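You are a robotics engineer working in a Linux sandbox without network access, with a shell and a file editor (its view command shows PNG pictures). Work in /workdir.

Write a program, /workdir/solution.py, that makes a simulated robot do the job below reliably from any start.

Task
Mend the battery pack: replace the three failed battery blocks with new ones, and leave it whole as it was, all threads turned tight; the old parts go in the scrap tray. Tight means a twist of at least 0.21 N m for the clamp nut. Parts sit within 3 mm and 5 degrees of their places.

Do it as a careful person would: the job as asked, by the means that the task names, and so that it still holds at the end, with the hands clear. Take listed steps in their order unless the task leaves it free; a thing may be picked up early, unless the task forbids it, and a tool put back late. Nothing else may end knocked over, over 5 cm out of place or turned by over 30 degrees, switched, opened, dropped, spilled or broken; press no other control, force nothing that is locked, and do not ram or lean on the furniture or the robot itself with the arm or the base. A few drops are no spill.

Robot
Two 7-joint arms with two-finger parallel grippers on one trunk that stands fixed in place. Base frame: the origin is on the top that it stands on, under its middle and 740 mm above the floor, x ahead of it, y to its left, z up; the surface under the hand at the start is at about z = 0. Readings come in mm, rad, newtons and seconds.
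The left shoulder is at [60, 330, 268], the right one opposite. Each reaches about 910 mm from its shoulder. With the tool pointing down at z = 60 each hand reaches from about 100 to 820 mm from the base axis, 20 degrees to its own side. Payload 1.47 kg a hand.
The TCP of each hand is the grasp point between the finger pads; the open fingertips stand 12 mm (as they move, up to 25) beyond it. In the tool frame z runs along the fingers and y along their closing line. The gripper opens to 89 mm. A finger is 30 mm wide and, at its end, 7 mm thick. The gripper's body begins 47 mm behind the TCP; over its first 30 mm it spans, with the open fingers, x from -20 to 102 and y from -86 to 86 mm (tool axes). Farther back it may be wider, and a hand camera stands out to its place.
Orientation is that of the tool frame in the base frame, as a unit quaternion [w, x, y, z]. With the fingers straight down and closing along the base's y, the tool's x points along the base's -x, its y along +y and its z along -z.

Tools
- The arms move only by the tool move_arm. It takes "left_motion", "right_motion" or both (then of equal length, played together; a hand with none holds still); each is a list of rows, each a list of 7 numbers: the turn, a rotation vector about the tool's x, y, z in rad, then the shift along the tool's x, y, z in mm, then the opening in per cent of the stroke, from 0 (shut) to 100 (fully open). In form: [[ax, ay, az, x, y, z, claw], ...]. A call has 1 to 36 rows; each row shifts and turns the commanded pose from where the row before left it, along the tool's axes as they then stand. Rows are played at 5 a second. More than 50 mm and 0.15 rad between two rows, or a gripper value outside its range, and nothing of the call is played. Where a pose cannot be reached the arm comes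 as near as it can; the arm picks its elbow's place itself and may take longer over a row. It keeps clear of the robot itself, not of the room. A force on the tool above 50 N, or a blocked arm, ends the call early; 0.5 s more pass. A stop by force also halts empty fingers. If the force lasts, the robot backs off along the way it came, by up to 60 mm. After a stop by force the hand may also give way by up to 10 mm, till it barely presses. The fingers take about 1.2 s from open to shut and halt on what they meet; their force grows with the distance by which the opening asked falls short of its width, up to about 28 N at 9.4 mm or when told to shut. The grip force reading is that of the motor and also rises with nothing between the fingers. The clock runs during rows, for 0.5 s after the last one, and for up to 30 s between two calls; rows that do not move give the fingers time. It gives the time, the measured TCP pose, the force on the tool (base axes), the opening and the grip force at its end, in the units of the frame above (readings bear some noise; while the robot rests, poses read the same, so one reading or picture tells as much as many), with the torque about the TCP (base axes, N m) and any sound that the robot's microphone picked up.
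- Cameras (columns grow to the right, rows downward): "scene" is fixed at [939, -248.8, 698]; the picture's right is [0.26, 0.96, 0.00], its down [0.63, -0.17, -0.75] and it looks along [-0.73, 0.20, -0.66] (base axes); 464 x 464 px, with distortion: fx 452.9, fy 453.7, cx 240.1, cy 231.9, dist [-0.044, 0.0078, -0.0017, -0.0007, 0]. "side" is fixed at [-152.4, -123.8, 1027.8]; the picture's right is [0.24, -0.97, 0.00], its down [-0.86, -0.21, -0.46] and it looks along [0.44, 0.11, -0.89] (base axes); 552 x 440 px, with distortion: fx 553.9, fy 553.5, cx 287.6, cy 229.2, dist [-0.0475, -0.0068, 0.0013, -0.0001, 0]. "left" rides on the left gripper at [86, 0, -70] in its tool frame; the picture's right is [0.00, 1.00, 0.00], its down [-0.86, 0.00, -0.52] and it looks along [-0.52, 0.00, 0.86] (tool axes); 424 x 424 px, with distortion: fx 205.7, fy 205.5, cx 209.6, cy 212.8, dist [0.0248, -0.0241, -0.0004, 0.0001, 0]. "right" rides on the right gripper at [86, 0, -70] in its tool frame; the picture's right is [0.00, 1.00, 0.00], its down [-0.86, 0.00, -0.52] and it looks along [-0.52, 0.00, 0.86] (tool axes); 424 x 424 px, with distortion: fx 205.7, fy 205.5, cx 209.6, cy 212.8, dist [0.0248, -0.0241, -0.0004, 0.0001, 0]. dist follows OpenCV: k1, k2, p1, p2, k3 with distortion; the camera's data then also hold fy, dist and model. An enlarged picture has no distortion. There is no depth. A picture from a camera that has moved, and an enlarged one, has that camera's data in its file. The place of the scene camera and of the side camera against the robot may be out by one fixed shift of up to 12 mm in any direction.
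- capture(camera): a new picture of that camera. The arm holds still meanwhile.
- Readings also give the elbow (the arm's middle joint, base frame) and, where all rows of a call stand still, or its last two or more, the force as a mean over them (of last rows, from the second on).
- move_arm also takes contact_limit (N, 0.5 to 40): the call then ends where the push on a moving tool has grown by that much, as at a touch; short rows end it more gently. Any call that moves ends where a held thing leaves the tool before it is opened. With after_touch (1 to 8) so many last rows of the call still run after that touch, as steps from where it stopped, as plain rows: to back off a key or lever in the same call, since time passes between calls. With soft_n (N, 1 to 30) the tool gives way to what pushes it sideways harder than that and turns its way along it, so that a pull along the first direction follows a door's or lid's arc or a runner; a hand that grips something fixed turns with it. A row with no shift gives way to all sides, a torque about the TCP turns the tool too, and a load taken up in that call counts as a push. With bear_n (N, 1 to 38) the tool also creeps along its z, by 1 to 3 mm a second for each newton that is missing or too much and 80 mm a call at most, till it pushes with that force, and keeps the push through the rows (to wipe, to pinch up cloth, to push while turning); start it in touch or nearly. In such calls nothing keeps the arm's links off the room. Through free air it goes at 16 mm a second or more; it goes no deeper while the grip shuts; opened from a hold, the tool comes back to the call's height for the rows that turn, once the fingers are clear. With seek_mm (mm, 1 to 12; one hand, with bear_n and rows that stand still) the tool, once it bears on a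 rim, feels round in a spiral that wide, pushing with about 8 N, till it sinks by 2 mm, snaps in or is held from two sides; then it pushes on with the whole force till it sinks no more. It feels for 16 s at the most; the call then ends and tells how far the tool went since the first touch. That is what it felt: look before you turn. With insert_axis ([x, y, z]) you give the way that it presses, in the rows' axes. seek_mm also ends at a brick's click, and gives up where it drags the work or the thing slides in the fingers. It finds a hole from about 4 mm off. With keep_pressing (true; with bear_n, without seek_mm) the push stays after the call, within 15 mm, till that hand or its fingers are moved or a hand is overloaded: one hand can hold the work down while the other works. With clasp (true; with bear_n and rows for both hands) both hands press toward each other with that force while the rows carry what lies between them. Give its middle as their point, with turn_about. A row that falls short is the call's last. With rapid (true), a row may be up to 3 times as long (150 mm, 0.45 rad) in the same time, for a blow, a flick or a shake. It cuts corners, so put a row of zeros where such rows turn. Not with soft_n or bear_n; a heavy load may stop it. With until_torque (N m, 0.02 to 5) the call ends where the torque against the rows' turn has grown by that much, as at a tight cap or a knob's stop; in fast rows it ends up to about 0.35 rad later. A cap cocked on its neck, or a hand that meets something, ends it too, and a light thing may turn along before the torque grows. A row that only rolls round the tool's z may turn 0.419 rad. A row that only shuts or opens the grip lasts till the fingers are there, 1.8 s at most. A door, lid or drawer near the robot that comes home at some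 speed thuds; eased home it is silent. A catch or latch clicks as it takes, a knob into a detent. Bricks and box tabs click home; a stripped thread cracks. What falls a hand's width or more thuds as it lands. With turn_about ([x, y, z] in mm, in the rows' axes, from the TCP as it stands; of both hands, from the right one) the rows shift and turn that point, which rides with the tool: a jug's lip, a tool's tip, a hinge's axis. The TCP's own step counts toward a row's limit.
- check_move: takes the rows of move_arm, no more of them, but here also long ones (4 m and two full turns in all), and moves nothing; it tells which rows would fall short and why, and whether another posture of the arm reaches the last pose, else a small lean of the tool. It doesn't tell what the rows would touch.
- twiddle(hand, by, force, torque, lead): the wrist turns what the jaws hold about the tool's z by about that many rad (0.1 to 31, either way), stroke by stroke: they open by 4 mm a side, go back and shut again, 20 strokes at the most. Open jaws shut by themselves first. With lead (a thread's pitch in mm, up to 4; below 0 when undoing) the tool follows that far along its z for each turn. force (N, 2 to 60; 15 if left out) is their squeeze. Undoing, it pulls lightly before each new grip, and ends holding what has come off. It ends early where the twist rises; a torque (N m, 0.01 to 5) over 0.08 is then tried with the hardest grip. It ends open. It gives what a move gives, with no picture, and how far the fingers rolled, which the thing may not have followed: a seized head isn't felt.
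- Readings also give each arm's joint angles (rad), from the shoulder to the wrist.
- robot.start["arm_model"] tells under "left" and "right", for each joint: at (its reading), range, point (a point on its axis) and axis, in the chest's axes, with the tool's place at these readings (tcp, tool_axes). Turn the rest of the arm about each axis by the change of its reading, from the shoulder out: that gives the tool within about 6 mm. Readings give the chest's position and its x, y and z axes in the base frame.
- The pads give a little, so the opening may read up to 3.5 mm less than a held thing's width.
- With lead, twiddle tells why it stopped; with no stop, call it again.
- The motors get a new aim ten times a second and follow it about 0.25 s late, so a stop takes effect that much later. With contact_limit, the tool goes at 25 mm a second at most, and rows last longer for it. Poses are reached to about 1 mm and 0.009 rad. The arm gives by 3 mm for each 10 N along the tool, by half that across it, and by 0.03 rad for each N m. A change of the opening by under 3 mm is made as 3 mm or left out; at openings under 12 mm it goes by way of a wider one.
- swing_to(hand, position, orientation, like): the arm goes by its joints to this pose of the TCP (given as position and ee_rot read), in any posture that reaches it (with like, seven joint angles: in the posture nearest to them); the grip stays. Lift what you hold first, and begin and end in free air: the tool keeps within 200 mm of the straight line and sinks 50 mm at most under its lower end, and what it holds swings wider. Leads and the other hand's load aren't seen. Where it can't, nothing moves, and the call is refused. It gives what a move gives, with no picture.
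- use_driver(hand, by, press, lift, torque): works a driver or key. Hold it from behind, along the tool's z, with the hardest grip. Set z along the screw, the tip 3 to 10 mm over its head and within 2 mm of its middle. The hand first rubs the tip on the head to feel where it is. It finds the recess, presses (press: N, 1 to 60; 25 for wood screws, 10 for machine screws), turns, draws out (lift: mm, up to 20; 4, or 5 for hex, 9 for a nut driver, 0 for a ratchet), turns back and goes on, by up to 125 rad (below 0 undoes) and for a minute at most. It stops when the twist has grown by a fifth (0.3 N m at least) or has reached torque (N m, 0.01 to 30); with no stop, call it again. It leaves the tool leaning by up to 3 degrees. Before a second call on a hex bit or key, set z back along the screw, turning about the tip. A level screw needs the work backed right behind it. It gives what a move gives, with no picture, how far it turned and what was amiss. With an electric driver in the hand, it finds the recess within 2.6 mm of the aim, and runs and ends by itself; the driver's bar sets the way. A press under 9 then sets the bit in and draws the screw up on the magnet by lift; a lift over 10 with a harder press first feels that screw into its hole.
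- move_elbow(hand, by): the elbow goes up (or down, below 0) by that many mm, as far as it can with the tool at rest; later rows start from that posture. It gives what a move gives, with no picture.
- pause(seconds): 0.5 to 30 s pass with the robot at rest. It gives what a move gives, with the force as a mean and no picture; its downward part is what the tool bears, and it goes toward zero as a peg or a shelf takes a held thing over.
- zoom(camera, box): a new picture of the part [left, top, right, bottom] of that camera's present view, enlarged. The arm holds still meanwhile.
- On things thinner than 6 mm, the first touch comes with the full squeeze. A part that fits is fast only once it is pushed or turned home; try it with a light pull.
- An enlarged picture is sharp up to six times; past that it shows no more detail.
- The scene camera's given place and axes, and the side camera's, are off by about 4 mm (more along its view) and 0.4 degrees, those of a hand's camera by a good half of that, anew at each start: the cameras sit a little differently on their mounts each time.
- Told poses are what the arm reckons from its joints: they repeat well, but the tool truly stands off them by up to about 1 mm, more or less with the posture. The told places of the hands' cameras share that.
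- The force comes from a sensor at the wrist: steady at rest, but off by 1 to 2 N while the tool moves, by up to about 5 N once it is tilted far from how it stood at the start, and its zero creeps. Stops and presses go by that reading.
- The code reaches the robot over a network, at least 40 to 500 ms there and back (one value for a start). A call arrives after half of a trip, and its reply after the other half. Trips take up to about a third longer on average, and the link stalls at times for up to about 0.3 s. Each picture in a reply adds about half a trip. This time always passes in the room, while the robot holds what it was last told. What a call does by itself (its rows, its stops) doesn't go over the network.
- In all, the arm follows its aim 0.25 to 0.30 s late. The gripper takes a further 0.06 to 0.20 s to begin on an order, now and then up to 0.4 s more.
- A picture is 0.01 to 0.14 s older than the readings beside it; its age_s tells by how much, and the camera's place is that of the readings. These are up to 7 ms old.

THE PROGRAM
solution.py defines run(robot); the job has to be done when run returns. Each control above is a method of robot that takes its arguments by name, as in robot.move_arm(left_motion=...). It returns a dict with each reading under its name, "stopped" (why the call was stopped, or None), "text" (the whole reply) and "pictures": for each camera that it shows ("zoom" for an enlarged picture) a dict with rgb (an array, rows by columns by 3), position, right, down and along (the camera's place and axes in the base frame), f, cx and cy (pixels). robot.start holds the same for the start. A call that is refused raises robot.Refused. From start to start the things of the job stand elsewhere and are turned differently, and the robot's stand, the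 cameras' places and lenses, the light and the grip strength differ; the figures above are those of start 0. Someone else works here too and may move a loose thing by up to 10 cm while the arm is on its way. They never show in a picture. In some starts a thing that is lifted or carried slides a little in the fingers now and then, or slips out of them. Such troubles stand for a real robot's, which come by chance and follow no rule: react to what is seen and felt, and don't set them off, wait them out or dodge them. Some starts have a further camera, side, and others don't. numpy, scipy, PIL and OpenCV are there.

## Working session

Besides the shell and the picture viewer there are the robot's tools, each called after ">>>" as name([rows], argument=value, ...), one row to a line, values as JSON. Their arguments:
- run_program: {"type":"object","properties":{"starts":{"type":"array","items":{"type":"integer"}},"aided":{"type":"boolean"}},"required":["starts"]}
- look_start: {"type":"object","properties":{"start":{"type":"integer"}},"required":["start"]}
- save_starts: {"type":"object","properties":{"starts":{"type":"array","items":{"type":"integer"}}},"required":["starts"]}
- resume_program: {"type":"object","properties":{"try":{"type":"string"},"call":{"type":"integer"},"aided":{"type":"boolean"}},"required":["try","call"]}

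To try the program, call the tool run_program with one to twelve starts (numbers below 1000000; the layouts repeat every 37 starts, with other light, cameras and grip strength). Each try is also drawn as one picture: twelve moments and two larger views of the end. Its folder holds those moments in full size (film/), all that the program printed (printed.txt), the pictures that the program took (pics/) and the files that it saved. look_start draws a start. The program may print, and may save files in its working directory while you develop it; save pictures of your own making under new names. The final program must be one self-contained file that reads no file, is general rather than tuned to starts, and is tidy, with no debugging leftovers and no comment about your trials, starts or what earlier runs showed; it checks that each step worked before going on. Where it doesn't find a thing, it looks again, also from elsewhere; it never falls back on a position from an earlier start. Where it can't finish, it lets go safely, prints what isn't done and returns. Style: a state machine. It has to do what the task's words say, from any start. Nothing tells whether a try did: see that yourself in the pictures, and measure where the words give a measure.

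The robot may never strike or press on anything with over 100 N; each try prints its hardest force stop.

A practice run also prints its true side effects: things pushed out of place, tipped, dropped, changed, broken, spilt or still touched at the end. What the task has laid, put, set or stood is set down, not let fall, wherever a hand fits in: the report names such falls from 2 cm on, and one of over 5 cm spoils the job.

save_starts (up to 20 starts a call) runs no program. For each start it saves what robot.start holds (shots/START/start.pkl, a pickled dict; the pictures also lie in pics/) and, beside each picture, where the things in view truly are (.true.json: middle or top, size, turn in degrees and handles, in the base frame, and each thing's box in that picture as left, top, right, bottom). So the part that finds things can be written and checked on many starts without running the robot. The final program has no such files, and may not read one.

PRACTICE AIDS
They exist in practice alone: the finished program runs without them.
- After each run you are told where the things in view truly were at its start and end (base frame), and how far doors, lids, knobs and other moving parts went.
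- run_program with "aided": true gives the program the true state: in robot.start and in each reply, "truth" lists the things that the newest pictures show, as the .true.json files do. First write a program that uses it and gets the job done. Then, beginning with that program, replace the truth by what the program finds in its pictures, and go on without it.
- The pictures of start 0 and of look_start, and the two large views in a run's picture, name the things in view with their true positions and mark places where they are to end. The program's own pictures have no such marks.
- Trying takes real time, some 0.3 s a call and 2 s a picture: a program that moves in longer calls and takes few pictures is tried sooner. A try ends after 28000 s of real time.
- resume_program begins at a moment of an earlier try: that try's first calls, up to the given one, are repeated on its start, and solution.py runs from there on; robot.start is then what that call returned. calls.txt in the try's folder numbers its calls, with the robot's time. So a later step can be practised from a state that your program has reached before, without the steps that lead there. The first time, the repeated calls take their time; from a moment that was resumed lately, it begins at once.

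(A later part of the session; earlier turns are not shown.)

```bash
cd /workdir && cat src/g_job.py
```

```text
# ---------------------------------------------------------------- the job

class State(Enum):
    SURVEY = auto()
    CALIBRATE = auto()
    READ_BLOCKS = auto()
    MAKE_ROOM = auto()
    UNDO_NUT = auto()
    LIFT_BAR = auto()
    SCRAP_BLOCK = auto()
    FIT_BLOCK = auto()
    FIT_BAR = auto()
    START_NUT = auto()
    TIGHTEN_NUT = auto()
    PUT_ASIDE = auto()
    SEARCH = auto()
    CLEAR_AWAY = auto()
    RECOVER = auto()
    FINISH = auto()


class Job(Hands):
    """The state machine. Each state is a method of the same name; what comes next follows from where the parts are."""

    STATES, SETBACKS = 200, 25      # at the most
    VIEWPOINTS = ((240, 200, 36), (430, 330, 200), (400, 150, 120), (300, 480, 290))   # x, y to the own side, winding

    def __init__(self, robot):
        pack, self.tray = Part('pack', PACK, np.eye(4)), Part('scrap tray', TRAY)
        self.nuts = [Part('clamp nut', NUT, pose(0, y, NUT_SEAT)) for y in (-STUD, STUD)]
        self.clamp = Part('clamp bar', CLAMP_BAR, CLAMP_SEAT)
        self.bus_bars = [Part('red bus bar', RED_BAR, RED_SEAT), Part('black bus bar', BLACK_BAR, BLACK_SEAT)]
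        self.blocks = [Part('block', NEW_BLOCK, pose(0, y, FLOOR)) for y in SLOTS]
        self.spares = [Part('new block', NEW_BLOCK) for _ in range(3)]
        self.failed, self.setbacks = [], 0
        self.parts = [pack, self.tray, *self.blocks, *self.spares, self.clamp, *self.bus_bars, *self.nuts]
        super().__init__(robot, pack, self.parts)

    def steps(self):
        """The steps of the job that are still to come, in their order, each with what it works on."""
        if any(part.pose is None for part in self.parts):
            yield State.SURVEY, self.pack
        yield from ((State.CALIBRATE, arm) for arm in self.arms if arm.pack is None)
        if not self.failed:
            yield State.READ_BLOCKS, self.pack
        if any(nut.arm is None for nut in self.nuts):
            yield State.MAKE_ROOM, self.pack
        spares = [block for block in self.spares if block.place != 'pack']
        if spares:
            yield from ((State.UNDO_NUT, nut) for nut in self.nuts if nut.place == 'pack')
            yield from ((State.LIFT_BAR, bar) for bar in (self.clamp, *self.bus_bars) if bar.place == 'pack')
        yield from ((State.SCRAP_BLOCK, block) for block in self.failed if block.place != 'tray')
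        yield from ((State.FIT_BLOCK, block) for block in spares)
        yield from ((State.FIT_BAR, bar) for bar in (*self.bus_bars, self.clamp) if bar.place != 'pack')
        yield from ((State.START_NUT, nut) for nut in self.nuts if nut.place != 'pack')
        yield from ((State.TIGHTEN_NUT, nut) for nut in self.nuts if not nut.fast)

    def next_state(self):
        """A full hand, a lost part and one that lies in the way come before the next step."""
        state, subject = next(self.steps(), (State.FINISH, None))
        if self.arm.load is not None:
            return State.PUT_ASIDE, self.arm.load
        for part in self.parts:
            if part.lost and state is not State.SURVEY:
                return State.SEARCH, part
        for part in self.parts:
            if part.place == 'astray' and part is not subject:
                return State.SCRAP_BLOCK if part in self.failed else State.CLEAR_AWAY, part
        return state, subject

    def run(self, refused):
        state, subject = self.next_state()
        for _ in range(self.STATES):
            if state is State.FINISH or self.setbacks > self.SETBACKS:
                break
            try:
                getattr(self, state.name.lower())(subject)
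                state, subject = self.next_state()
            except (Trouble, refused) as trouble:
                print(f'{state.name}: {trouble}')
                self.setbacks += 1
                state, subject = State.RECOVER, trouble
        self.finish(refused)

    # -- looking

    def overview(self, x, y, winding):
        views = []
        for self.arm in self.arms:
            if self.arm.load is None:
                self.arm.opening = Arm.STROKE
                self.travel(self.arm.upright(x, self.arm.sign * y, 380, winding))
                views.append(self.look(None))
        return views

    def find(self, views, parts, place, centre, half):
        """Places parts of one kind where the views show such a thing standing that is not yet known."""
        model, missing = parts[0].model, [part for part in parts if part.pose is None]
        hits = detect(views, model, centre, half, 2.5 if model.width else 4.0, len(parts) + 6) if missing else ()
        for score, T in hits:
            if missing and score > 0.6 and gap(raised(T, 2)[None, :3, 3], self.bench.things())[0] > 0:
                part = missing.pop(0)
                part.place, part.pose, part.lost = place, T, False
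        return not missing

    def survey(self, _):
        """Looks over the table with both hands, from more and more sides, until every part is found."""
        views = []
        for viewpoint in self.VIEWPOINTS:
            views += self.overview(*viewpoint)
            if self.pack.pose is None and self.find(views, [self.pack], 'pack', (350, 0), (220, 330)):
                for part in self.bench.contents(self.pack):
                    part.pose, part.lost = self.pack.pose @ part.home, False
                self.bench.chart(views, self.pack.pose)
            if self.pack.pose is not None and all([self.find(views, [self.tray], 'tray', (340, 0), (320, 630)),
                                                   self.find(views, self.spares, 'table', (340, 0), (320, 630))]):
                return
        raise Trouble('not everything is to be seen')

    def calibrate(self, arm):
        """Finds the pack as an arm reckons it, from fine marks seen with the wrist all round.

        Before the work has begun, that also gives the error in the mount of the arm's camera.
        """
        self.use(arm)
        arm.opening, gauge = Arm.STROKE, gauge_model(*(bar.place == 'pack' for bar in self.bus_bars))
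        if not self.failed:
            arm.mount, T = np.eye(4), self.pack.pose
            self.travel(arm.upright(*T[:2, 3], 290, 40))
            views = [arm.look(apply(T, patch(0, 0, PIN_TOP, 120, 360)))]
            T = detect(views, PACK, T[:2, 3], (24, 24), 3)[0][1]
            T, arm.mount, _ = fit(views, gauge, T, (5, 5, 0.01, 0.01, 0.01, 2), (6, 3, 1.5), MOUNT)
            self.bench.shift(self.pack, levelled(T, 0))
        T, views = self.pack.pose, []
        for k, (winding, height) in enumerate(product((40, 130, 220, 310), (190, 140))):
            end = 100 if (k + 1) // 2 % 2 else -100
            self.approach(arm.upright(*apply(T, (0, end, height)), winding))
            views.append(self.look(apply(T, patch(0, 1.1 * end, PIN_TOP, 96, 84))))
        T, mount, quality = fit(views, gauge, T, (5, 5, 0.01, 0.15, 0.15, 2), (8, 5, 3, 1.5, 1), MOUNT)
        if quality < 0.6:
            self.pack.lost = True
            raise Trouble(f'the pack is not seen well by the {arm.side} camera')
        if not self.failed:
            arm.mount = arm.mount @ mount
        arm.pack = levelled(T @ pose(z=PIN_TOP), 0)
        self.use(arm)

    def read_blocks(self, _):
        """Tells the failed blocks by their orange labels, which show between the bars."""
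        arm, views = self.arm, []
        poses = np.array([block.pose for block in self.blocks])
        for winding in (310, 220, 130, 40):
            self.travel(arm.upright(*arm.pack[:2, 3], 260, winding))
            views.append(self.look(apply(arm.pack, PACK.corners)))
            orange, green = (np.divide(*weigh(views, model.skin[model.skin[:, 6] > 2], poses, False))
                             for model in (FAILED_BLOCK, NEW_BLOCK))
            if (orange > green).sum() == len(self.spares) and abs(orange - green).min() > 0.25:
                self.failed = [block for block, failed in zip(self.blocks, orange > green) if failed]
                for block, spare in zip(self.failed, self.spares):
                    block.name, block.model, spare.home = 'failed block', FAILED_BLOCK, block.home
                return
        raise Trouble('the failed blocks cannot be told')

    def search(self, part):
        """Looks for a part round where it was, then over the whole table, and at last closely from all sides."""
        holder, before = part in (self.pack, self.tray), self.pack.pose
        if part.place == 'pack' and not holder:
            self.search(self.pack)
            part.lost = alike(before, self.pack.pose, 2, 1)
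            if not part.lost:
                return
        aboard = self.bench.contents(part)
        model = joined([(other.model, inv(part.pose) @ other.pose) for other in aboard]) if holder else part.model
        centre, turn = apply(part.pose, model.centre)[:2], 13 * self.setbacks
        for other in aboard:
            other.lost = True
        for arm in self.arms if part is self.pack else ():
            arm.pack = None

        def seen_at(centre, half):
            if not views:
                return None
            places = np.vstack([grid(centre, half, 6, z).reshape(-1, 3) for z in range(6, 125, 10)])
            T = locate(views, model, places, holder)
            match, gain = likeness(views, model, T)
            return T if match > (0.4 if holder else 0.58) and gain > 0.15 else None

        def look_round(centre, *viewpoint):
            self.use(self.arm if self.arm.load else self.nearest(pose(*centre)))
            self.arm.opening = 0 if self.arm.load else Arm.STROKE
            return self.orbit(centre, *viewpoint, turn)

        views = look_round(centre, 300, 0, None)
        T = seen_at(centre, (250, 250))
        for viewpoint in self.VIEWPOINTS:
            if T is None:
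                views += self.overview(*viewpoint)
                T = seen_at((330, 0), (330, 600))
        if T is not None:
            centre = apply(T, model.centre)[:2]
            self.check_others(views, (model, T))
            views = look_round(centre, 210, 50, apply(T, model.centre + (model.corners - model.centre) * 1.4))
            T = seen_at(centre, (model.half.max() + 20,) * 2)
        if T is None:
            raise Trouble(f'the {part.name} is nowhere to be seen')
        if holder and abs(wrap(heading(T) - heading(part.pose))) > 90:
            T = T @ pose(yaw=180)
        fitted, _, quality = fit(views, model, T, STANDING if holder else LYING)
        T = fitted if quality > GOOD_FIT and tilt(T) < 45 else T
        for other in aboard:
            other.lost = False
        if holder:
            self.bench.shift(part, levelled(T, 0))
        else:
            self.settle(part, T)

    def check_others(self, views, found):
        """Counts loose parts as lost that the views do not show where they were."""
        for part in self.parts:
            if part.place in ('table', 'astray') and not part.lost:
                seen = weigh(views, part.model.skin, part.pose[None])[1][0] * 300 ** 2 > part.model.half[:2].prod()
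                hidden = gap(apply(part.pose, part.model.corners), [found]).min() < 20
                part.lost = seen and not hidden and likeness(views, part.model, part.pose)[0] < 0.22

    def in_tray(self, part):
        body = apply(inv(self.tray.pose) @ part.pose, part.model.skin[:, :3])
        return (abs(body[:, :2]) < TRAY.half[:2]).all() and body[:, 2].min() < 12

    def settle(self, part, T):
        """Takes note of where a part was found."""
        part.pose, seat = T, self.pack.pose @ part.home
        in_tray = self.in_tray(part)
        if part in self.nuts:
            seat[2, 3] = np.clip(T[2, 3], NUT_SEAT, NUT_START)
        if (part.place == 'pack' or part in self.failed) and tilt(T) < 5 and alike(T, seat, 3, 360):
            part.place, part.pose = 'pack', seat
        elif in_tray and part in self.failed and not part.fell:
            part.place = 'tray'
        elif tilt(T) < 8 and T[2, 3] < 3.5 and not in_tray and gap(T[None, :3, 3], [(PACK, self.pack.pose)])[0] > 0:
            part.place, part.pose = 'table', levelled(T, 0)
        else:
            part.place = 'astray'

    # -- taking apart

    def make_room(self, _):
        """Chooses an arm and a spot on the table for each part that has to come off, the long ones first."""
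        for part in (self.clamp, *self.bus_bars, *self.nuts):
            arms = [self.nearest(part.pose)] if part.model is NUT else self.arms
            choices = [(*best, arm) for arm, grip in product(arms, part.model.usual_grips[:2])
                       if arm.takes(part.pose @ grip.pose) or part.model is NUT
                       for best in islice(self.bench.free_spots(arm, part, np.eye(4), grip.pose), 1)]
            if not choices:
                raise Trouble(f'there is no room for the {part.name}')
            _, part.spot, part.arm = min(choices, key=lambda choice: choice[0])

    @staticmethod
    def righting(part):
        """Prices a grip by how near it brings a part to standing, and an arm by whether it knows the part's seat."""
        return lambda arm, grip: 120 * grip.rests[0][0] + 15 * (part.arm not in (None, arm))

    def undo_nut(self, nut):
        arm = nut.arm
        nut.fast = False
        if not self.reach_for(nut, [arm], lambda _, grip: 1000 * grip.cost):
            return
        for _ in range(16):
            self.regrip(nut, -1)
            self.turn(nut, -arm.room(-1))
            if nut.pose[2, 3] > NUT_START - THREAD and not self.on_thread():
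                break
        else:
            raise Trouble('the clamp nut does not come off')
        arm.load, arm.held, nut.place = nut, inv(arm.grip.pose), 'hand'
        nut.pose = arm.pose @ arm.held
        self.rise()

    def lift_bar(self, bar):
        arm = bar.arm
        if self.reach_for(bar, [arm], lambda _, grip: 1000 * grip.cost):
            self.squeeze(bar)
            arm.hold(bar, bar.pose)
            arm.play(arm.line(raised(arm.aim, 16), 4))
            self.rise()

    def clear_away(self, part):
        self.pick(part, self.arms, self.righting(part))

    def put_aside(self, part):
        """Lays the load on the table, as near to standing as the grip allows, where it can be taken again."""
        arm = self.arm

        def promising(steps, spot):
            ways = self.bench.grasps(part, spot, [arm], self.righting(part))
            return steps % 1 or any(grip.cost == 0 or grip.rests[0][0] < steps for _, grip, _ in islice(ways, 1))

        def spots():
            for choosy, (steps, rest) in product((True, False), arm.grip.rests):
                free = (spot for _, spot in self.bench.free_spots(arm, part, rest, inv(arm.held)))
                yield from (spot for spot in islice(free, 40) if not choosy or promising(steps, spot))

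        spot = self.bring_over(spots())
        part.spot = None
        self.set_down(spot, 'table')

    def scrap_block(self, block):
        """Sets a block down in the tray. One that fell into it is set down anew, unless no hand gets to it."""
        if block.tries > 2 and self.in_tray(block):
            block.place = 'tray'
            return
        arm = self.nearest(self.tray.pose)
        if not self.pick(block, self.arms, lambda other, _: 300 * (other is not arm)) or self.arm is not arm:
            return
        for _ in range(3):
            before = self.tray.pose
            spot = self.bring_over(spot for _, rest in arm.grip.rests
                                   for _, spot in self.bench.free_spots(arm, block, rest, inv(arm.held), self.tray))
            if not self.sight(self.tray):
                self.search(self.tray)
            if alike(before, self.tray.pose, 6, 3):
                return self.set_down(spot, 'tray')
        raise Trouble('the scrap tray does not stay put')

    # -- putting together

    def fetch(self, part):
        """Takes a part up; tells whether it is held so that it can go into its seat."""
        def suits(arm, grip):
            seat = arm.pack @ part.home
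            return grip.cost == 0 and (arm is part.arm if part.model is NUT else arm.takes(seat @ grip.pose))

        def rank(arm, grip):
            return self.righting(part)(arm, grip) + 40 * (not suits(arm, grip))

        return self.pick(part, self.arms, rank) and suits(self.arm, self.arm.grip)

    def fit_block(self, block):
        if self.fetch(block):
            seat = self.arm.pack @ block.home
            self.insert(seat, POCKET, 4, prepare=self.see_load)
            self.let_go('pack', seat)
            self.rise()
            if not self.sight(block, strict=True):
                raise Trouble('the new block does not stand right in the pack')

    def fit_bar(self, bar):
        if self.fetch(bar):
            seat = self.arm.pack @ bar.home
            rim = (STUD_TOP if bar is self.clamp else PIN_TOP) - seat[2, 3]
            self.feel_load(seat, rim)
            self.insert(seat, rim, 4, lambda: bar is self.clamp or self.snaps())
            self.let_go('pack', seat)
            self.rise()
            handle = levelled(self.arm.aim, seat[2, 3] + 2 * bar.model.half[2])
            if bar is self.clamp and self.probe(handle) > 3:
                bar.place, bar.lost = 'astray', True
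                raise Trouble('the clamp bar does not lie flat')

    def start_nut(self, nut):
        """Sets a nut on its stud and runs it down; the first one not so far that it would tip the clamp bar."""
        def caught():
            nonlocal turned
            turned = arm.spin(raised(arm.aim, -0.5), (arm.pose @ arm.held)[:2, 3], arm.room(1), THREAD)[0]
            return self.on_thread()

        if not self.fetch(nut):
            return
        arm, turned = self.arm, 0
        stud = (arm.pack @ nut.home)[:2, 3]
        goal = arm.upright(*stud, 0, 180 + arm.sign * Arm.WRIST) @ arm.held
        self.insert(pose(*stud, NUT_START, heading(goal)), 0, SLIDE, caught)
        self.let_go('pack', pose(*stud, NUT_START - THREAD * turned / 360))
        while (angle := 360 * (nut.pose[2, 3] - NUT_SEAT - 0.3) / THREAD) > 30:
            self.regrip(nut, 1)
            if self.turn(nut, min(angle, arm.room(1)), until_torque=SNUG):
                break
        if all(other.place == 'pack' for other in self.nuts):
            self.wring(nut, SNUG)
        arm.set_fingers(NUT.width + 12)
        self.rise()

    def tighten_nut(self, nut):
        """Turns a nut well past the twist asked, or past enough of it if the fingers slip before."""
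        if self.reach_for(nut, [nut.arm], lambda _, grip: 1000 * grip.cost):
            nut.fast = self.wring(nut, TIGHT) > ENOUGH
            self.arm.set_fingers(NUT.width + 12)
            self.rise()
            if not nut.fast:
                raise Trouble('the clamp nut does not get tight')

    # -- setbacks and the end

    def recover(self, trouble):
        """Frees the working hand. Unless a part merely slipped out, the pack may have been pushed."""
        arm = self.arm
        arm.opening = arm.width + 3.5 if arm.load is None and arm.width > 6 and arm.opening == 0 else arm.opening
        arm.set_fingers(arm.opening)
        self.rise()
        if not isinstance(trouble, Slip) and arm.pack is not None and alike(arm.pose, arm.pack, 300, 360):
            self.arms[0].pack = self.arms[1].pack = None

    def finish(self, refused):
        left = [f"{state.name.lower().replace('_', ' ')} ({part.name})" for state, part in self.steps()]
        for step in (lambda: self.arm.load and self.put_aside(self.arm.load), lambda: self.recover(None),
                     lambda: [self.park(arm) for arm in self.arms]):
            try:
                step()
            except (Trouble, refused) as trouble:
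                print(f'FINISH: {trouble}')
        print('Not done: ' + ', '.join(left) if left else 'The pack is mended.')


def run(robot):
    Job(robot).run(robot.Refused)
```

```bash
cd /workdir && cat dev/sum.sh; cat dev/drop.py; cat build.py; ls dev; dev/sum.sh 026_start39 | cut -c1-220 | head -80
```

```text
#!/bin/bash
# compact digest of a run's log
for r in "$@"; do echo "#### $r"; awk '
/^===/{printf "\n%s %s %s [%s t%s]", $2, $3=="call"?"":$3, ($4=="call"||$3=="call")?"":$4, $(NF-2), $NF; next}
/TROUBLE|Traceback|Error|REFUSED/{printf "\n   %s", substr($0,1,150); next}
/GAUGE/ && !/d\[.*mount.*xx/{for(i=1;i<=NF;i++) if($i~/^q0|^q1/) q=$i; if(match($0,/at\[.*\]/)) printf " %s %s", q, substr($0,RSTART,RLENGTH); next}
/SETTLE|PROBE/{s=$0; gsub(/ +/," ",s); printf " %s", substr(s,1,110); next}
/_LOAD/{s=$0; gsub(/[\[\]]/," ",s); split(s,a," +"); printf " z%s", a[5]; next}
/GRIP/ && !/cost0 /{s=$0; gsub(/ +/," ",s); printf " {%s}", s; next}
/insert\/advance/{printf " I"; next}
/drag\//{printf " DRAG"; next}
/heard/{match($0,/heard: [a-z]+/); printf " <%s>", substr($0,RSTART+7,RLENGTH-7)}
/wring\/turn|turn\/spin n1 /{for(i=1;i<=NF;i++) if($i~/^T-?0/) printf " %d", 100*substr($i,2)}
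/ check /{printf " chk"}
END{print ""}' runs/$r/log.txt; done
# dev only: lets go of the load at random on the way, to practise the recoveries
DROP_P, DROP_MAX = 0.45, 9
_travel = Hands.travel
def travel(s, target):
    arm = s.arm
    if not hasattr(D, 'rng'): D.rng = np.random.default_rng(int(abs(D.robot.start['left_position'][0]) * 10) + CALL0); D.drops = 0
    if arm.load is not None and arm.grip.cost == 0 and D.drops < DROP_MAX and np.linalg.norm((arm.aim - target)[:2, 3]) > 60 and D.rng.random() < DROP_P:
        D.drops += 1
        path = s.bench.route(arm, target); k = int(D.rng.integers(max(len(path) - 1, 1)))
        if k > 30: arm.play(path[:k - 3]); path = path[k - 3:]; k = 3
        path = (path + [path[-1]] * 4)[:k + 4]
        rows = arm.rows(path)
        for r in rows[max(k - 1, 0):]: r[6] = 60
        arm.readings = arm.robot.move_arm(**{arm.side + '_motion': rows}); arm.aim, arm.landings = arm.pose, 0
        part = arm.unload('astray'); part.lost = part.fell = True
        arm.set_fingers(0)
        raise Slip(f'INJECTED drop of the {part.name} at {path[k][:3, 3]}')
    return _travel(s, target)
Hands.travel = travel
import sys,glob,argparse
ap=argparse.ArgumentParser(); ap.add_argument('--dev',action='store_true'); ap.add_argument('--resume'); ap.add_argument('--stop',default=''); ap.add_argument('--extra'); a=ap.parse_args()
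s=''.join(open(f).read() for f in sorted(glob.glob('/workdir/src/*.py')))
if a.dev:
    call=int(a.resume.split('_')[-1][:-4]) if a.resume else 0
    s+=f"\nRESUME={('/workdir/'+a.resume) if a.resume else None!r}; CALL0={call}; STOP={a.stop.split(',') if a.stop else None!r}\n"+open('/workdir/dev/harness.py').read()
    if a.extra: s+='\n'+open(a.extra).read()
compile(s,'solution.py','exec'); open('/workdir/solution.py','w').write(s); print(len(s.splitlines()),'lines')
base.py
c1.py
c2.py
col.py
drop.py
e1.py
e10.py
e11.py
e2.py
e3.py
e4.py
e5.py
e6.py
e7.py
e8.py
e9.py
ed.py
fv.py
harness.py
lab.py
loc.py
meas.py
rect.py
sum.sh
t1.py
t2.py
t3.py
t4.py
t5.py
t6.py
t7.py
truthscene.py
viz.py
x1.py
x2.py
x3.py
x4.py
x5.py
#### 026_start39

survey pack  [0 t0]
calibrate left arm [5 t14] q0.84 at[361.82 -61.84  82.    -0.18] q0.95 at[365.05 -59.85  82.     0.04]
calibrate right arm [24 t60] q0.67 at[364.67 -60.73  82.    -0.2 ] q0.95 at[364.82 -59.47  82.     0.1 ]
read_blocks pack  [43 t99]
make_room pack  [45 t102]
undo_nut clamp nut [45 t102]
put_aside clamp nut [85 t190] <thud>
   !!! TROUBLE put_aside INJECTED drop of the clamp nut at [ 497.85 -302.04  151.46]
recover   [88 t195]
search clamp nut [89 t196]  SETTLE clamp nut astray [ 464.89 -277.54 13.6 -22.56] tilt 89 err[-0.13 0.05 -0.02] dyaw0.0 tilt90
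clear_away clamp nut [113 t226] { GRIP right clamp nut astray cost17 width30.0 open50.0 steps1 tool[ 481.53 -274.94 30.26 -111.17] lean8 wind119}
search clamp nut [116 t234]  SETTLE clamp nut astray [ 448.51 -173.19 12.24 -77.95] tilt 88 err[-0.35 0.15 -1.26] dyaw0.0 tilt90
clear_away clamp nut [140 t266] { GRIP right clamp nut astray cost28 width27.2 open30.6 steps0 tool[ 456.42 -208.35 34.05 102.05] lean33 wind275}
put_aside clamp nut [149 t287]
search clamp nut [155 t300]  SETTLE clamp nut table [ 385.74 -579.1 0. -18.1 ] tilt 1 err[ 0.51 0.86 -0.7 ] dyaw0.0 tilt0
undo_nut clamp nut [179 t332]
put_aside clamp nut [222 t430]
lift_bar clamp bar [229 t442]
put_aside clamp bar [237 t453]
lift_bar red bus [243 t468] <pop>
put_aside red bus [251 t479] chk chk
lift_bar black bus [260 t493]
   !!! TROUBLE lift_bar the left arm did not get there
recover   [262 t496]
calibrate left arm [263 t497]
   !!! TROUBLE calibrate the left arm did not get there
recover   [264 t498]
calibrate left arm [265 t499]
   !!! TROUBLE calibrate the left arm did not get there
recover   [266 t500]
calibrate left arm [267 t501]
   !!! TROUBLE calibrate the left arm did not get there
recover   [268 t502]
calibrate left arm [269 t503]
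   !!! TROUBLE calibrate the left arm did not get there
recover   [270 t504]
calibrate left arm [271 t505]
   !!! TROUBLE calibrate the left arm did not get there
recover   [272 t506]
calibrate left arm [273 t507]
   !!! TROUBLE calibrate the left arm did not get there
recover   [274 t508]
calibrate left arm [275 t509]
   !!! TROUBLE calibrate the left arm did not get there
recover   [276 t510]
calibrate left arm [277 t511]
   !!! TROUBLE calibrate the left arm did not get there
recover   [278 t512]
calibrate left arm [279 t514]
   !!! TROUBLE calibrate the left arm did not get there
recover   [280 t514]
calibrate left arm [281 t516]
   !!! TROUBLE calibrate the left arm did not get there
recover   [282 t516]
calibrate left arm [283 t518]
   !!! TROUBLE calibrate the left arm did not get there
recover   [284 t519]
calibrate left arm [285 t520]
   !!! TROUBLE calibrate the left arm did not get there
recover   [286 t521]
calibrate left arm [287 t522]
   !!! TROUBLE calibrate the left arm did not get there
recover   [288 t523]
calibrate left arm [289 t524]
   !!! TROUBLE calibrate the left arm did not get there
recover   [290 t525]
calibrate left arm [291 t526]
   !!! TROUBLE calibrate the left arm did not get there
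recover   [292 t527]
calibrate left arm [293 t528]
   !!! TROUBLE calibrate the left arm did not get there
recover   [294 t529]
calibrate left arm [295 t530]
   !!! TROUBLE calibrate the left arm did not get there
recover   [296 t531]
calibrate left arm [297 t532]
   !!! TROUBLE calibrate the left arm did not get there
recover   [298 t533]
```

```bash
cd /workdir && grep -n -i 'out of reach\|stopped' runs/026_start39/log.txt | cut -c1-400 | head -20; ls runs/026_start39 | head -30
```

```text
78:78 176.3 r on_thread/feel n4 [5] p[364.7, -199.3, 121.9] y-8.3 j-123 F[-0.7  0.1 -0.2] T0.03 w27.3 stopped in row 2 (right hand): touch
143:153 297.0 r set_down/advance n13 [4] p[384.5, -560.1, 37.7] y89.9 j44 F[-0.1  0.1  0.4] T0.06 w27.3 stopped in row 13 (right hand): touch
192:209 403.9 l on_thread/feel n4 [5] p[364.9, 81.1, 123.0] y-74.6 j144 F[0.5 2.8 0.5] T-0.01 w26.7 stopped in row 3 (left hand): touch
198:215 416.6 l on_thread/feel n4 [5] p[365.0, 80.9, 120.9] y-74.5 j144 F[0.1 3.5 0.8] T0.03 w27.5 stopped in row 3 (left hand): touch
210:226 438.6 l set_down/advance n12 [4] p[304.7, 154.8, 38.0] y-90.1 j123 F[-0.1  0.4  0.5] T0.01 w27.5 stopped in row 12 (left hand): touch
226:240 464.6 l set_down/advance n13 [4] p[244.4, -43.9, 35.5] y90.0 j-18 F[-0.2  0.3  0.3] T0.01 w11.9 stopped in row 13 (left hand): touch
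245:257 489.4 l set_down/advance n12 [4] p[155.3, 11.0, 28.0] y89.8 j-16 F[-0.4  0.4  2.3] T-0.04 w15.9 stopped in row 12 (left hand): touch
251:262 495.7 l travel/fly n8  p[238.8, -52.5, 138.4] y91.5 j-25 F[ 0.3  0.1 -0.6] T0.01 w36.5 left hand out of reach, approached as far as the arm can: row 5 (row 5: the arm would meet the other arm; short by 36.0 mm and 0.0 rad)
256:264 498.3 l travel/fly n16  p[238.6, -52.3, 138.2] y91.5 j-25 F[ 0.3  0.1 -0.5] T0.01 w88.4 left hand out of reach, approached as far as the arm can: row 1 (row 1: the arm would meet the other arm; short by 26.0 mm and 0.0 rad)
261:266 500.4 l travel/fly n16  p[238.6, -52.3, 138.2] y91.5 j-25 F[ 0.4  0.  -0.5] T0.01 w88.4 left hand out of reach, approached as far as the arm can: row 1 (row 1: the arm would meet the other arm; short by 26.0 mm and 0.0 rad)
266:268 502.4 l travel/fly n16  p[238.6, -52.2, 138.2] y91.5 j-25 F[ 0.3  0.  -0.5] T0.01 w88.4 left hand out of reach, approached as far as the arm can: row 1 (row 1: the arm would meet the other arm; short by 26.0 mm and 0.0 rad)
271:270 504.4 l travel/fly n16  p[238.5, -52.3, 138.2] y91.5 j-25 F[ 0.4  0.  -0.5] T0.01 w88.4 left hand out of reach, approached as far as the arm can: row 1 (row 1: the arm would meet the other arm; short by 26.0 mm and 0.0 rad)
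276:272 506.4 l travel/fly n16  p[238.5, -52.3, 138.2] y91.5 j-25 F[ 0.4  0.  -0.5] T0.01 w88.4 left hand out of reach, approached as far as the arm can: row 1 (row 1: the arm would meet the other arm; short by 26.0 mm and 0.0 rad)
281:274 508.5 l travel/fly n16  p[238.6, -52.3, 138.2] y91.5 j-25 F[ 0.3  0.1 -0.4] T0.01 w88.4 left hand out of reach, approached as far as the arm can: row 1 (row 1: the arm would meet the other arm; short by 26.0 mm and 0.0 rad)
286:276 510.5 l travel/fly n16  p[238.6, -52.2, 138.2] y91.5 j-25 F[ 0.3 -0.1 -0.5] T0.01 w88.4 left hand out of reach, approached as far as the arm can: row 1 (row 1: the arm would meet the other arm; short by 26.0 mm and 0.0 rad)
291:278 512.5 l travel/fly n16  p[238.6, -52.3, 138.2] y91.5 j-25 F[ 0.4  0.  -0.6] T0.01 w88.4 left hand out of reach, approached as far as the arm can: row 1 (row 1: the arm would meet the other arm; short by 26.0 mm and 0.0 rad)
296:280 514.5 l travel/fly n16  p[238.5, -52.3, 138.2] y91.5 j-25 F[ 0.4  0.1 -0.5] T0.01 w88.4 left hand out of reach, approached as far as the arm can: row 1 (row 1: the arm would meet the other arm; short by 26.0 mm and 0.0 rad)
301:282 516.5 l travel/fly n16  p[238.6, -52.3, 138.2] y91.5 j-25 F[ 0.3  0.  -0.5] T0.01 w88.4 left hand out of reach, approached as far as the arm can: row 1 (row 1: the arm would meet the other arm; short by 26.0 mm and 0.0 rad)
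306:284 518.6 l travel/fly n16  p[238.6, -52.2, 138.2] y91.5 j-25 F[ 0.3  0.  -0.3] T0.01 w88.4 left hand out of reach, approached as far as the arm can: row 1 (row 1: the arm would meet the other arm; short by 26.0 mm and 0.0 rad)
311:286 520.6 l travel/fly n16  p[238.5, -52.3, 138.2] y91.5 j-25 F[ 0.3  0.  -0.4] T0.01 w88.4 left hand out of reach, approached as far as the arm can: row 1 (row 1: the arm would meet the other arm; short by 26.0 mm and 0.0 rad)
calls.txt
film
film.png
fits.pkl
log.txt
pics
printed.txt
solution.py
state_0.pkl
state_113.pkl
state_116.pkl
state_140.pkl
state_149.pkl
state_155.pkl
state_179.pkl
state_222.pkl
state_229.pkl
state_237.pkl
state_24.pkl
state_243.pkl
state_251.pkl
state_260.pkl
state_262.pkl
state_263.pkl
state_264.pkl
state_265.pkl
state_266.pkl
state_267.pkl
state_268.pkl
state_269.pkl
```

```bash
cd /workdir && cat dev/harness.py; sed -n 225,262p runs/026_start39/log.txt | cut -c1-250; ls runs/026_start39/film
```

```text
# ======== dev harness (not part of the final program)
import pickle, os, sys, time, traceback
np.set_printoptions(precision=2, suppress=True, linewidth=220)
LOG = open('log.txt', 'w')
def log(*a): print(*a, file=LOG, flush=True)
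gauge_model = cache(gauge_model); GAUGE = gauge_model(True, True); GAUGE0 = gauge_model(False, False); GAUGE1 = gauge_model(True, False); GAUGE2 = gauge_model(False, True)
MODELS = {k: v for k, v in globals().items() if isinstance(v, Model)}
def mname(m): return next((k for k, v in MODELS.items() if v is m), 'JOINED')
TRUE_NAME = {'NEW_BLOCK': 'battery block', 'FAILED_BLOCK': 'failed battery block', 'RED_BAR': 'red bus bar', 'BLACK_BAR': 'black bus bar',
             'CLAMP_BAR': 'clamp bar', 'NUT': 'clamp nut', 'TRAY': 'scrap tray', 'GAUGE': 'clamp bar'}
class D: calls = CALL0; truth = None; pic = 0; clock = 0.0; job = None; last = {}; t0 = time.process_time()
def yawp(T): return np.r_[T[:3, 3], heading(T)]
def who(k):
    names = []
    f = sys._getframe(k)
    while f is not None and len(names) < 2:
        if not f.f_code.co_name.startswith('<') and f.f_code.co_name not in ('g', 'w'): names.append(f.f_code.co_name)
        f = f.f_back
    return '/'.join(names[::-1])
class Proxy:
    def __init__(s, r): s.r = r; s.start = r.start; s.Refused = r.Refused
    def __getattr__(s, name):
        f = getattr(s.r, name)
        def call(**kw):
            D.calls += 1
            cpu = time.process_time() - D.t0
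            if cpu > 2.5: log(f'   CPU {cpu:.1f}')
            try: r = f(**kw)
            except Exception as e: log('REFUSED', name, e); raise
            finally: D.t0 = time.process_time()
            if r.get('truth') is not None and name in ('capture', 'zoom'): D.truth = r['truth']
            if name == 'move_arm':
                h = 'left' if 'left_motion' in kw else 'right'; rows = np.array(kw[h + '_motion']); D.clock = r['clock']; D.last = r
                ex = [l.replace('the force on the tool changed by as much as was asked; the commanded pose now lies on the row\'s line, as far along as the tool got', 'touch')[:170] for l in r['text'].split('\n') if not l.startswith(('left_', 'right_', 'chest', 'clock', 'stops so')) and 'joints allow' not in l]
                q = r[h + '_ee_rot']; R = Rotation.from_quat([*q[1:], q[0]]).as_matrix(); o = {k: v for k, v in kw.items() if 'motion' not in k}
                log(f"{D.calls} {r['clock']:.1f} {h[0]} {who(3)} n{len(rows)} {list(o.values()) or ''} p{r[h+'_position']} y{np.degrees(np.arctan2(-R[0,1],R[1,1])):.1f} j{np.degrees(r[h+'_joint angles'][6]):.0f}",
                    f"F{np.round(r.get(h+'_mean force', r[h+'_ft_force']),1)} T{r[h+'_ft_torque'][2]} w{r[h+'_width']}", *ex)
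            elif name == 'check_move' and 'fall short' in r['text']: log(D.calls, 'check', r['text'][:200])
            return r
        return call
def true_of(model, T):
    n = TRUE_NAME.get(mname(model))
    c = apply(T, (0, 0, 80) if model is GAUGE else model.centre)
    ts = [t for t in D.truth or [] if t['name'] == n and 'centre' in t]
    if not ts: return ''
    t = min(ts, key=lambda t: np.linalg.norm(np.array(t['centre']) - c))
    e = c - t['centre']; yw = t['yaw'] + (90 if 'block' in n or model is GAUGE or model is TRAY else 0)
    return f"err{e} dyaw{0 if model is NUT else wrap(heading(T) - yw, 360 if model is NEW_BLOCK else 180):.1f} tilt{t.get('tilt')}"
_View = View.__init__
def view_init(s, picture, mount=np.eye(4), cover=()):
    _View(s, picture, mount, cover); D.pic += 1; s.n = D.pic
    p = {k: v for k, v in picture.items() if k != 'rgb'}; p['png'] = cv2.imencode('.png', picture['rgb'])[1]
    os.makedirs('v', exist_ok=True)
    a = D.job.arm if D.job else None
    s.saved = dict(pic=p, mount=mount, cover=list(cover), truth=D.truth, tool=a and a.pose, width=a and a.width, side=a and a.side)
    pickle.dump(s.saved, open(f'v/{D.pic:03d}.pkl', 'wb'))
View.__init__ = view_init
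_expect = View.expect
def expect(s, things, table):
    s.saved.update(things=[(mname(m), T) for m, T in things], table=table); pickle.dump(s.saved, open(f'v/{s.n:03d}.pkl', 'wb'))
    return _expect(s, things, table)
View.expect = expect
FITS = []
def keep(**k): FITS.append(k); pickle.dump(FITS, open('fits.pkl', 'wb'))
_fit = fit
def fit(views, model, T, spread, *a, **k):
    r = _fit(views, model, T, spread, *a, **k)
    log(f"   FIT {who(2)} v{views[0].n} {mname(model)} q{r[2]:.2f} d{untwist(inv(T) @ r[0])}", true_of(model, r[0]), f"mount{untwist(r[1])}" if 'GAUGE' in mname(model) else '', f"at{yawp(r[0] @ pose(z=PIN_TOP))}" if 'GAUGE' in mname(model) else '')
    keep(who=who(2), views=[v.n for v in views], model=mname(model), prior=T, spread=spread, args=a, result=r[0], q=r[2])
    return r
_detect = detect
def detect(views, model, *a, **k):
    r = _detect(views, model, *a, **k)
    log(f"   DETECT v{views[0].n} {mname(model)}", [(round(float(s), 2), *np.round(yawp(T)[[0, 1, 3]]).astype(int).tolist()) for s, T in r[:5]])
    return r
_likeness = likeness
def likeness(views, model, T):
    r = _likeness(views, model, T)
    log(f"   LIKE {who(2)} v{[v.n for v in views]} {mname(model)} at{apply(T, model.centre)} tilt{tilt(T):.0f} match{r[0]:.2f} gain{r[1]:.2f}", true_of(model, T))
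    keep(who=who(2), views=[v.n for v in views], model=mname(model), result=T, q=r[0])
    return r
def after(cls, name, note):
    f = getattr(cls, name)
    def w(*a, **k):
        r = f(*a, **k); log('   ' + name.upper(), note(r, *a)); return r
    setattr(cls, name, w)
after(Job, 'settle', lambda r, s, part, T: f'{part.name} {part.place} {yawp(part.pose)} tilt {tilt(T):.0f} {true_of(part.model, T)}')
after(Hands, 'see_load', lambda r, s: f'{untwist(s.arm.held @ s.arm.grip.pose)}')
after(Hands, 'feel_load', lambda r, s, *a: f'{untwist(s.arm.held @ s.arm.grip.pose)}')
after(Bench, 'chart', lambda r, s, *a: f'top {s.top.ravel()} leaflet {[yawp(T) for m, T in s.fixtures[3:]]}')
after(Job, 'make_room', lambda r, s, *a: [(p.name, p.arm.side, np.round(yawp(p.spot)).tolist()) for p in s.parts if p.spot is not None])
after(Hands, 'bring_over', lambda r, s, *a: f'{yawp(r)} tilt {tilt(r):.0f}')
after(Hands, 'probe', lambda r, *a: f'{r:.1f}')
_close_in = Hands.close_in
def close_in(s, part):
    g = s.arm.grip; T = part.pose @ g.pose
    log(f"   GRIP {s.arm.side} {part.name} {part.place} cost{g.cost:.0f} width{g.width:.1f} open{s.arm.opening} steps{g.rests[0][0]} tool{yawp(T)} lean{180 - tilt(T):.0f} wind{s.arm.winding(T):.0f}")
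    return _close_in(s, part)
Hands.close_in = close_in
CLASSES = (Job, Arm, Part, Bench, View, Grip)
class P(pickle.Pickler):
    def persistent_id(s, o):
        if isinstance(o, Proxy): return 'robot'
        if isinstance(o, Model): return mname(o)
        if isinstance(o, type) and o in CLASSES: return o.__name__
class U(pickle.Unpickler):
    def persistent_load(s, k): return D.robot if k == 'robot' else globals()[k]
def wrap_state(name):
    f = getattr(Job, name)
    def g(s, subject):
        if sys._getframe(1).f_code.co_name == 'run':
            log(f"=== {name} {getattr(subject, 'name', getattr(subject, 'side', ''))} call {D.calls} t {D.clock:.0f}")
            P(open(f'state_{D.calls}.pkl', 'wb')).dump(s)
            if STOP and name in STOP: raise KeyboardInterrupt
        try: return f(s, subject)
        except Trouble as e: log('!!! TROUBLE', name, e); raise
    setattr(Job, name, g)
for st in State:
    if st.name not in ('FINISH', 'DONE'): wrap_state(st.name.lower())
def run(robot):
    D.robot = Proxy(robot); D.truth = robot.start.get('truth')
    D.job = job = U(open(RESUME, 'rb')).load() if RESUME else Job(D.robot)
    try:
        if 'experiment' in globals(): experiment(job)
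        else: job.run(robot.Refused)
    except KeyboardInterrupt: print('stopped')
    except Exception: log(traceback.format_exc()); print(traceback.format_exc()[-600:])
    print(f'clock {D.clock:.0f} calls {D.calls}')
   BRING_OVER [245. -45.   0. -90.] tilt 0
240 464.6 l set_down/advance n13 [4] p[244.4, -43.9, 35.5] y90.0 j-18 F[-0.2  0.3  0.3] T0.01 w11.9 stopped in row 13 (left hand): touch
241 466.2 l let_go/set_fingers n1  p[244.6, -44.2, 35.4] y90.0 j-18 F[ 0.2  0.  -0.4] T0.01 w32.5
242 468.2 l rise/fly n6  p[244.0, -44.1, 108.2] y90.0 j-25 F[ 0.1 -0.1 -0.5] T0.01 w32.5
   FIT set_down/sight v56 CLAMP_BAR q0.88 d[ 0.64  0.15 -0.    0.   -0.   -0.06] err[ 0.6  -0.09 -0.  ] dyaw-0.1 tilt0  
=== lift_bar red bus bar call 243 t 468
   GRIP left red bus bar pack cost0 width16.0 open36 steps0 tool[403.05 -59.82 100.5   90.04] lean0 wind139
245 471.2 l travel/fly n7  p[403.1, -118.3, 118.4] y90.2 j-30 F[ 0.   0.  -0.5] T0.01 w36.5
   FIT close_in/sight v57 RED_BAR q0.71 d[-0.16 -0.43 -0.    0.   -0.   -0.13] err[ 0.48  0.02 -0.  ] dyaw-0.1 tilt0  
247 473.0 l travel/fly n3  p[402.5, -60.3, 130.4] y89.8 j-36 F[ 0.1 -0.2 -0.4] T0.02 w36.5
248 475.0 l close_in/advance n4 [4] p[403.0, -59.4, 100.2] y89.8 j-34 F[ 0.3  0.  -0.5] T0.01 w36.5
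249 476.6 l squeeze/set_fingers n1  p[403.3, -59.4, 100.4] y90.0 j-34 F[ 0.8 -0.2 -0.3] T0.03 w15.9
250 478.1 l run/lift_bar n4  p[402.4, -59.3, 116.2] y89.8 j-35 F[-0.2  0.  -1.7] T0.0 w15.9 heard: pop
251 479.3 l rise/fly n2  p[403.1, -59.7, 134.6] y90.0 j-36 F[ 0.3  0.  -1.6] T0.01 w15.9
=== put_aside red bus bar call 251 t 479
252 check left hand would fall short: row 5, 6, 7 (row 5: the arm would meet the other arm; short by 32.0 mm and 0.0 rad; another posture of the arm reaches the last pose)
253 check left hand would fall short: row 5, 6, 7, 8 (row 5: the arm would meet the other arm; short by 36.0 mm and 0.035 rad; another posture of the arm reaches the last pose)
255 483.7 l travel/fly n9  p[154.2, 11.8, 118.2] y89.8 j-29 F[ 0.2 -0.1 -1.5] T0.01 w15.9
   BRING_OVER [155.  10.   0.  90.] tilt 0
256 484.7 l advance/fly n1  p[154.6, 11.6, 118.4] y89.9 j-29 F[ 0.3 -0.1 -1.4] T0.01 w15.9
257 489.4 l set_down/advance n12 [4] p[155.3, 11.0, 28.0] y89.8 j-16 F[-0.4  0.4  2.3] T-0.04 w15.9 stopped in row 12 (left hand): touch
258 490.8 l let_go/set_fingers n1  p[155.3, 11.0, 27.9] y89.8 j-16 F[ 0.2  0.  -0.3] T0.01 w36.5
259 493.0 l rise/fly n7  p[154.2, 11.2, 106.0] y89.8 j-28 F[ 0.4  0.1 -0.6] T0.0 w36.5
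   FIT set_down/sight v58 RED_BAR q0.85 d[-0.19 -0.06 -0.   -0.    0.   -0.12] err[ 0.48 -0.61 -0.  ] dyaw-0.3 tilt0  
=== lift_bar black bus bar call 260 t 493
   GRIP left black bus bar pack cost0 width16.0 open36 steps0 tool[327.05 -59.88 100.5   90.04] lean0 wind146
262 495.7 l travel/fly n8  p[238.8, -52.5, 138.4] y91.5 j-25 F[ 0.3  0.1 -0.6] T0.01 w36.5 left hand out of reach, approached as far as the arm can: row 5 (row 5: the arm would meet the other arm; short by 36.0 mm and 0.0 rad)
!!! TROUBLE lift_bar the left arm did not get there
=== recover  call 262 t 496
263 496.7 l recover/set_fingers n1  p[238.5, -52.2, 138.3] y91.5 j-25 F[ 0.3  0.1 -0.5] T0.01 w36.5
=== calibrate left arm call 263 t 497
264 498.3 l travel/fly n16  p[238.6, -52.3, 138.2] y91.5 j-25 F[ 0.3  0.1 -0.5] T0.01 w88.4 left hand out of reach, approached as far as the arm can: row 1 (row 1: the arm would meet the other arm; short by 26.0 mm and 0.0 rad)
!!! TROUBLE calibrate the left arm did not get there
=== recover  call 264 t 498
265 499.3 l recover/set_fingers n1  p[238.6, -52.2, 138.2] y91.5 j-25 F[ 0.3  0.  -0.5] T0.01 w88.4
=== calibrate left arm call 265 t 499
266 500.4 l travel/fly n16  p[238.6, -52.3, 138.2] y91.5 j-25 F[ 0.4  0.  -0.5] T0.01 w88.4 left hand out of reach, approached as far as the arm can: row 1 (row 1: the arm would meet the other arm; short by 26.0 mm and 0.0 rad)
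!!! TROUBLE calibrate the left arm did not get there
00_0s.png
01_44s.png
02_67s.png
03_96s.png
04_127s.png
05_165s.png
06_198s.png
07_246s.png
08_313s.png
09_392s.png
10_465s.png
11_547s.png
```

```bash
cd /workdir && dev/sum.sh 026_start47 | cut -c1-260 | head -60; grep -n -i 'out of reach\|force' runs/026_start47/log.txt | cut -c1-300 | head -12
```

```text
#### 026_start47

survey pack  [0 t0]
calibrate left arm [4 t4] q0.69 at[365.74 -60.36  82.    -0.13] q0.84 at[365.29 -60.09  82.     0.05]
calibrate right arm [23 t44] q0.72 at[363.32 -62.42  82.     0.24] q0.77 at[365.76 -59.3   82.     0.09]
read_blocks pack  [42 t79]
make_room pack  [44 t82]
undo_nut clamp nut [44 t82]
put_aside clamp nut [90 t170]
undo_nut clamp nut [96 t181]
put_aside clamp nut [139 t271]
lift_bar clamp bar [146 t283]
put_aside clamp bar [155 t302]
   !!! TROUBLE put_aside INJECTED drop of the clamp bar at [280.59   8.3  162.88]
recover   [158 t306]
search clamp bar [159 t307]  SETTLE clamp bar astray [367.24 -36.79 81.74 -91.8 ] tilt 109 err[ 0.55 -0.24 0.75] dyaw0.2 tilt104
clear_away clamp bar [185 t345] { GRIP right clamp bar astray cost41 width8.0 open14.0 steps0.5 tool[ 374.11 -157.25 102.83 -92.29] lean24 wind121} <pop>
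put_aside clamp bar [194 t360] chk chk chk
search clamp bar [206 t389]  SETTLE clamp bar astray [ 222.65 -552.62 13.39 161.52] tilt 111 err[ 0.33 -0.04 0.09] dyaw0.5 tilt104
clear_away clamp bar [230 t415] { GRIP right clamp bar astray cost54 width8.0 open28.0 steps0.5 tool[ 342.22 -578.96 39.73 160.82] lean25 wind158}
put_aside clamp bar [239 t433] chk chk chk
   !!! TROUBLE put_aside the right arm did not get there
recover   [244 t437]
put_aside clamp bar [245 t438] chk chk chk
   !!! TROUBLE put_aside the right arm did not get there
recover   [250 t440]
put_aside clamp bar [251 t440] chk chk chk
   !!! TROUBLE put_aside the right arm did not get there
recover   [256 t443]
put_aside clamp bar [257 t444] chk chk chk
   !!! TROUBLE put_aside the right arm did not get there
recover   [262 t445]
put_aside clamp bar [263 t446] chk chk chk
   !!! TROUBLE put_aside the right arm did not get there
recover   [268 t448]
put_aside clamp bar [269 t449] chk chk chk
   !!! TROUBLE put_aside the right arm did not get there
recover   [274 t452]
put_aside clamp bar [275 t453] chk chk chk
   !!! TROUBLE put_aside the right arm did not get there
recover   [280 t455]
put_aside clamp bar [281 t456] chk chk chk
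   !!! TROUBLE put_aside the right arm did not get there
recover   [286 t459]
put_aside clamp bar [287 t460] chk chk chk
   !!! TROUBLE put_aside the right arm did not get there
recover   [292 t461]
put_aside clamp bar [293 t462] chk chk chk
   !!! TROUBLE put_aside the right arm did not get there
recover   [298 t464]
put_aside clamp bar [299 t465] chk chk chk
   !!! TROUBLE put_aside the right arm did not get there
recover   [304 t466]
put_aside clamp bar [305 t467] chk chk chk
   !!! TROUBLE put_aside the right arm did not get there
recover   [310 t469]
put_aside clamp bar [311 t470] chk chk chk
   !!! TROUBLE put_aside the right arm did not get there
recover   [316 t471]
put_aside clamp bar [317 t472] chk chk chk
264:262 445.3 r travel/fly n2  p[371.9, -709.7, 151.9] y164.7 j-57 F[-1.2  0.7 -1.8] T-0.13 w8.4 the right wrist leant on something, up to 166 N hardest press of base, trunk or arm so far: 125 N stopped in row 2 (right hand): the force on the tool passed its limit at 50 N (the readings are from afte
304:292 461.4 r travel/fly n4  p[364.5, -703.1, 171.2] y164.2 j-56 F[-1.2  0.6 -1.2] T-0.14 w8.4 the right wrist leant on something, up to 114 N hardest press of base, trunk or arm so far: 125 N stopped in row 2 (right hand): the force on the tool passed its limit at 50 N (the readings are from afte
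```

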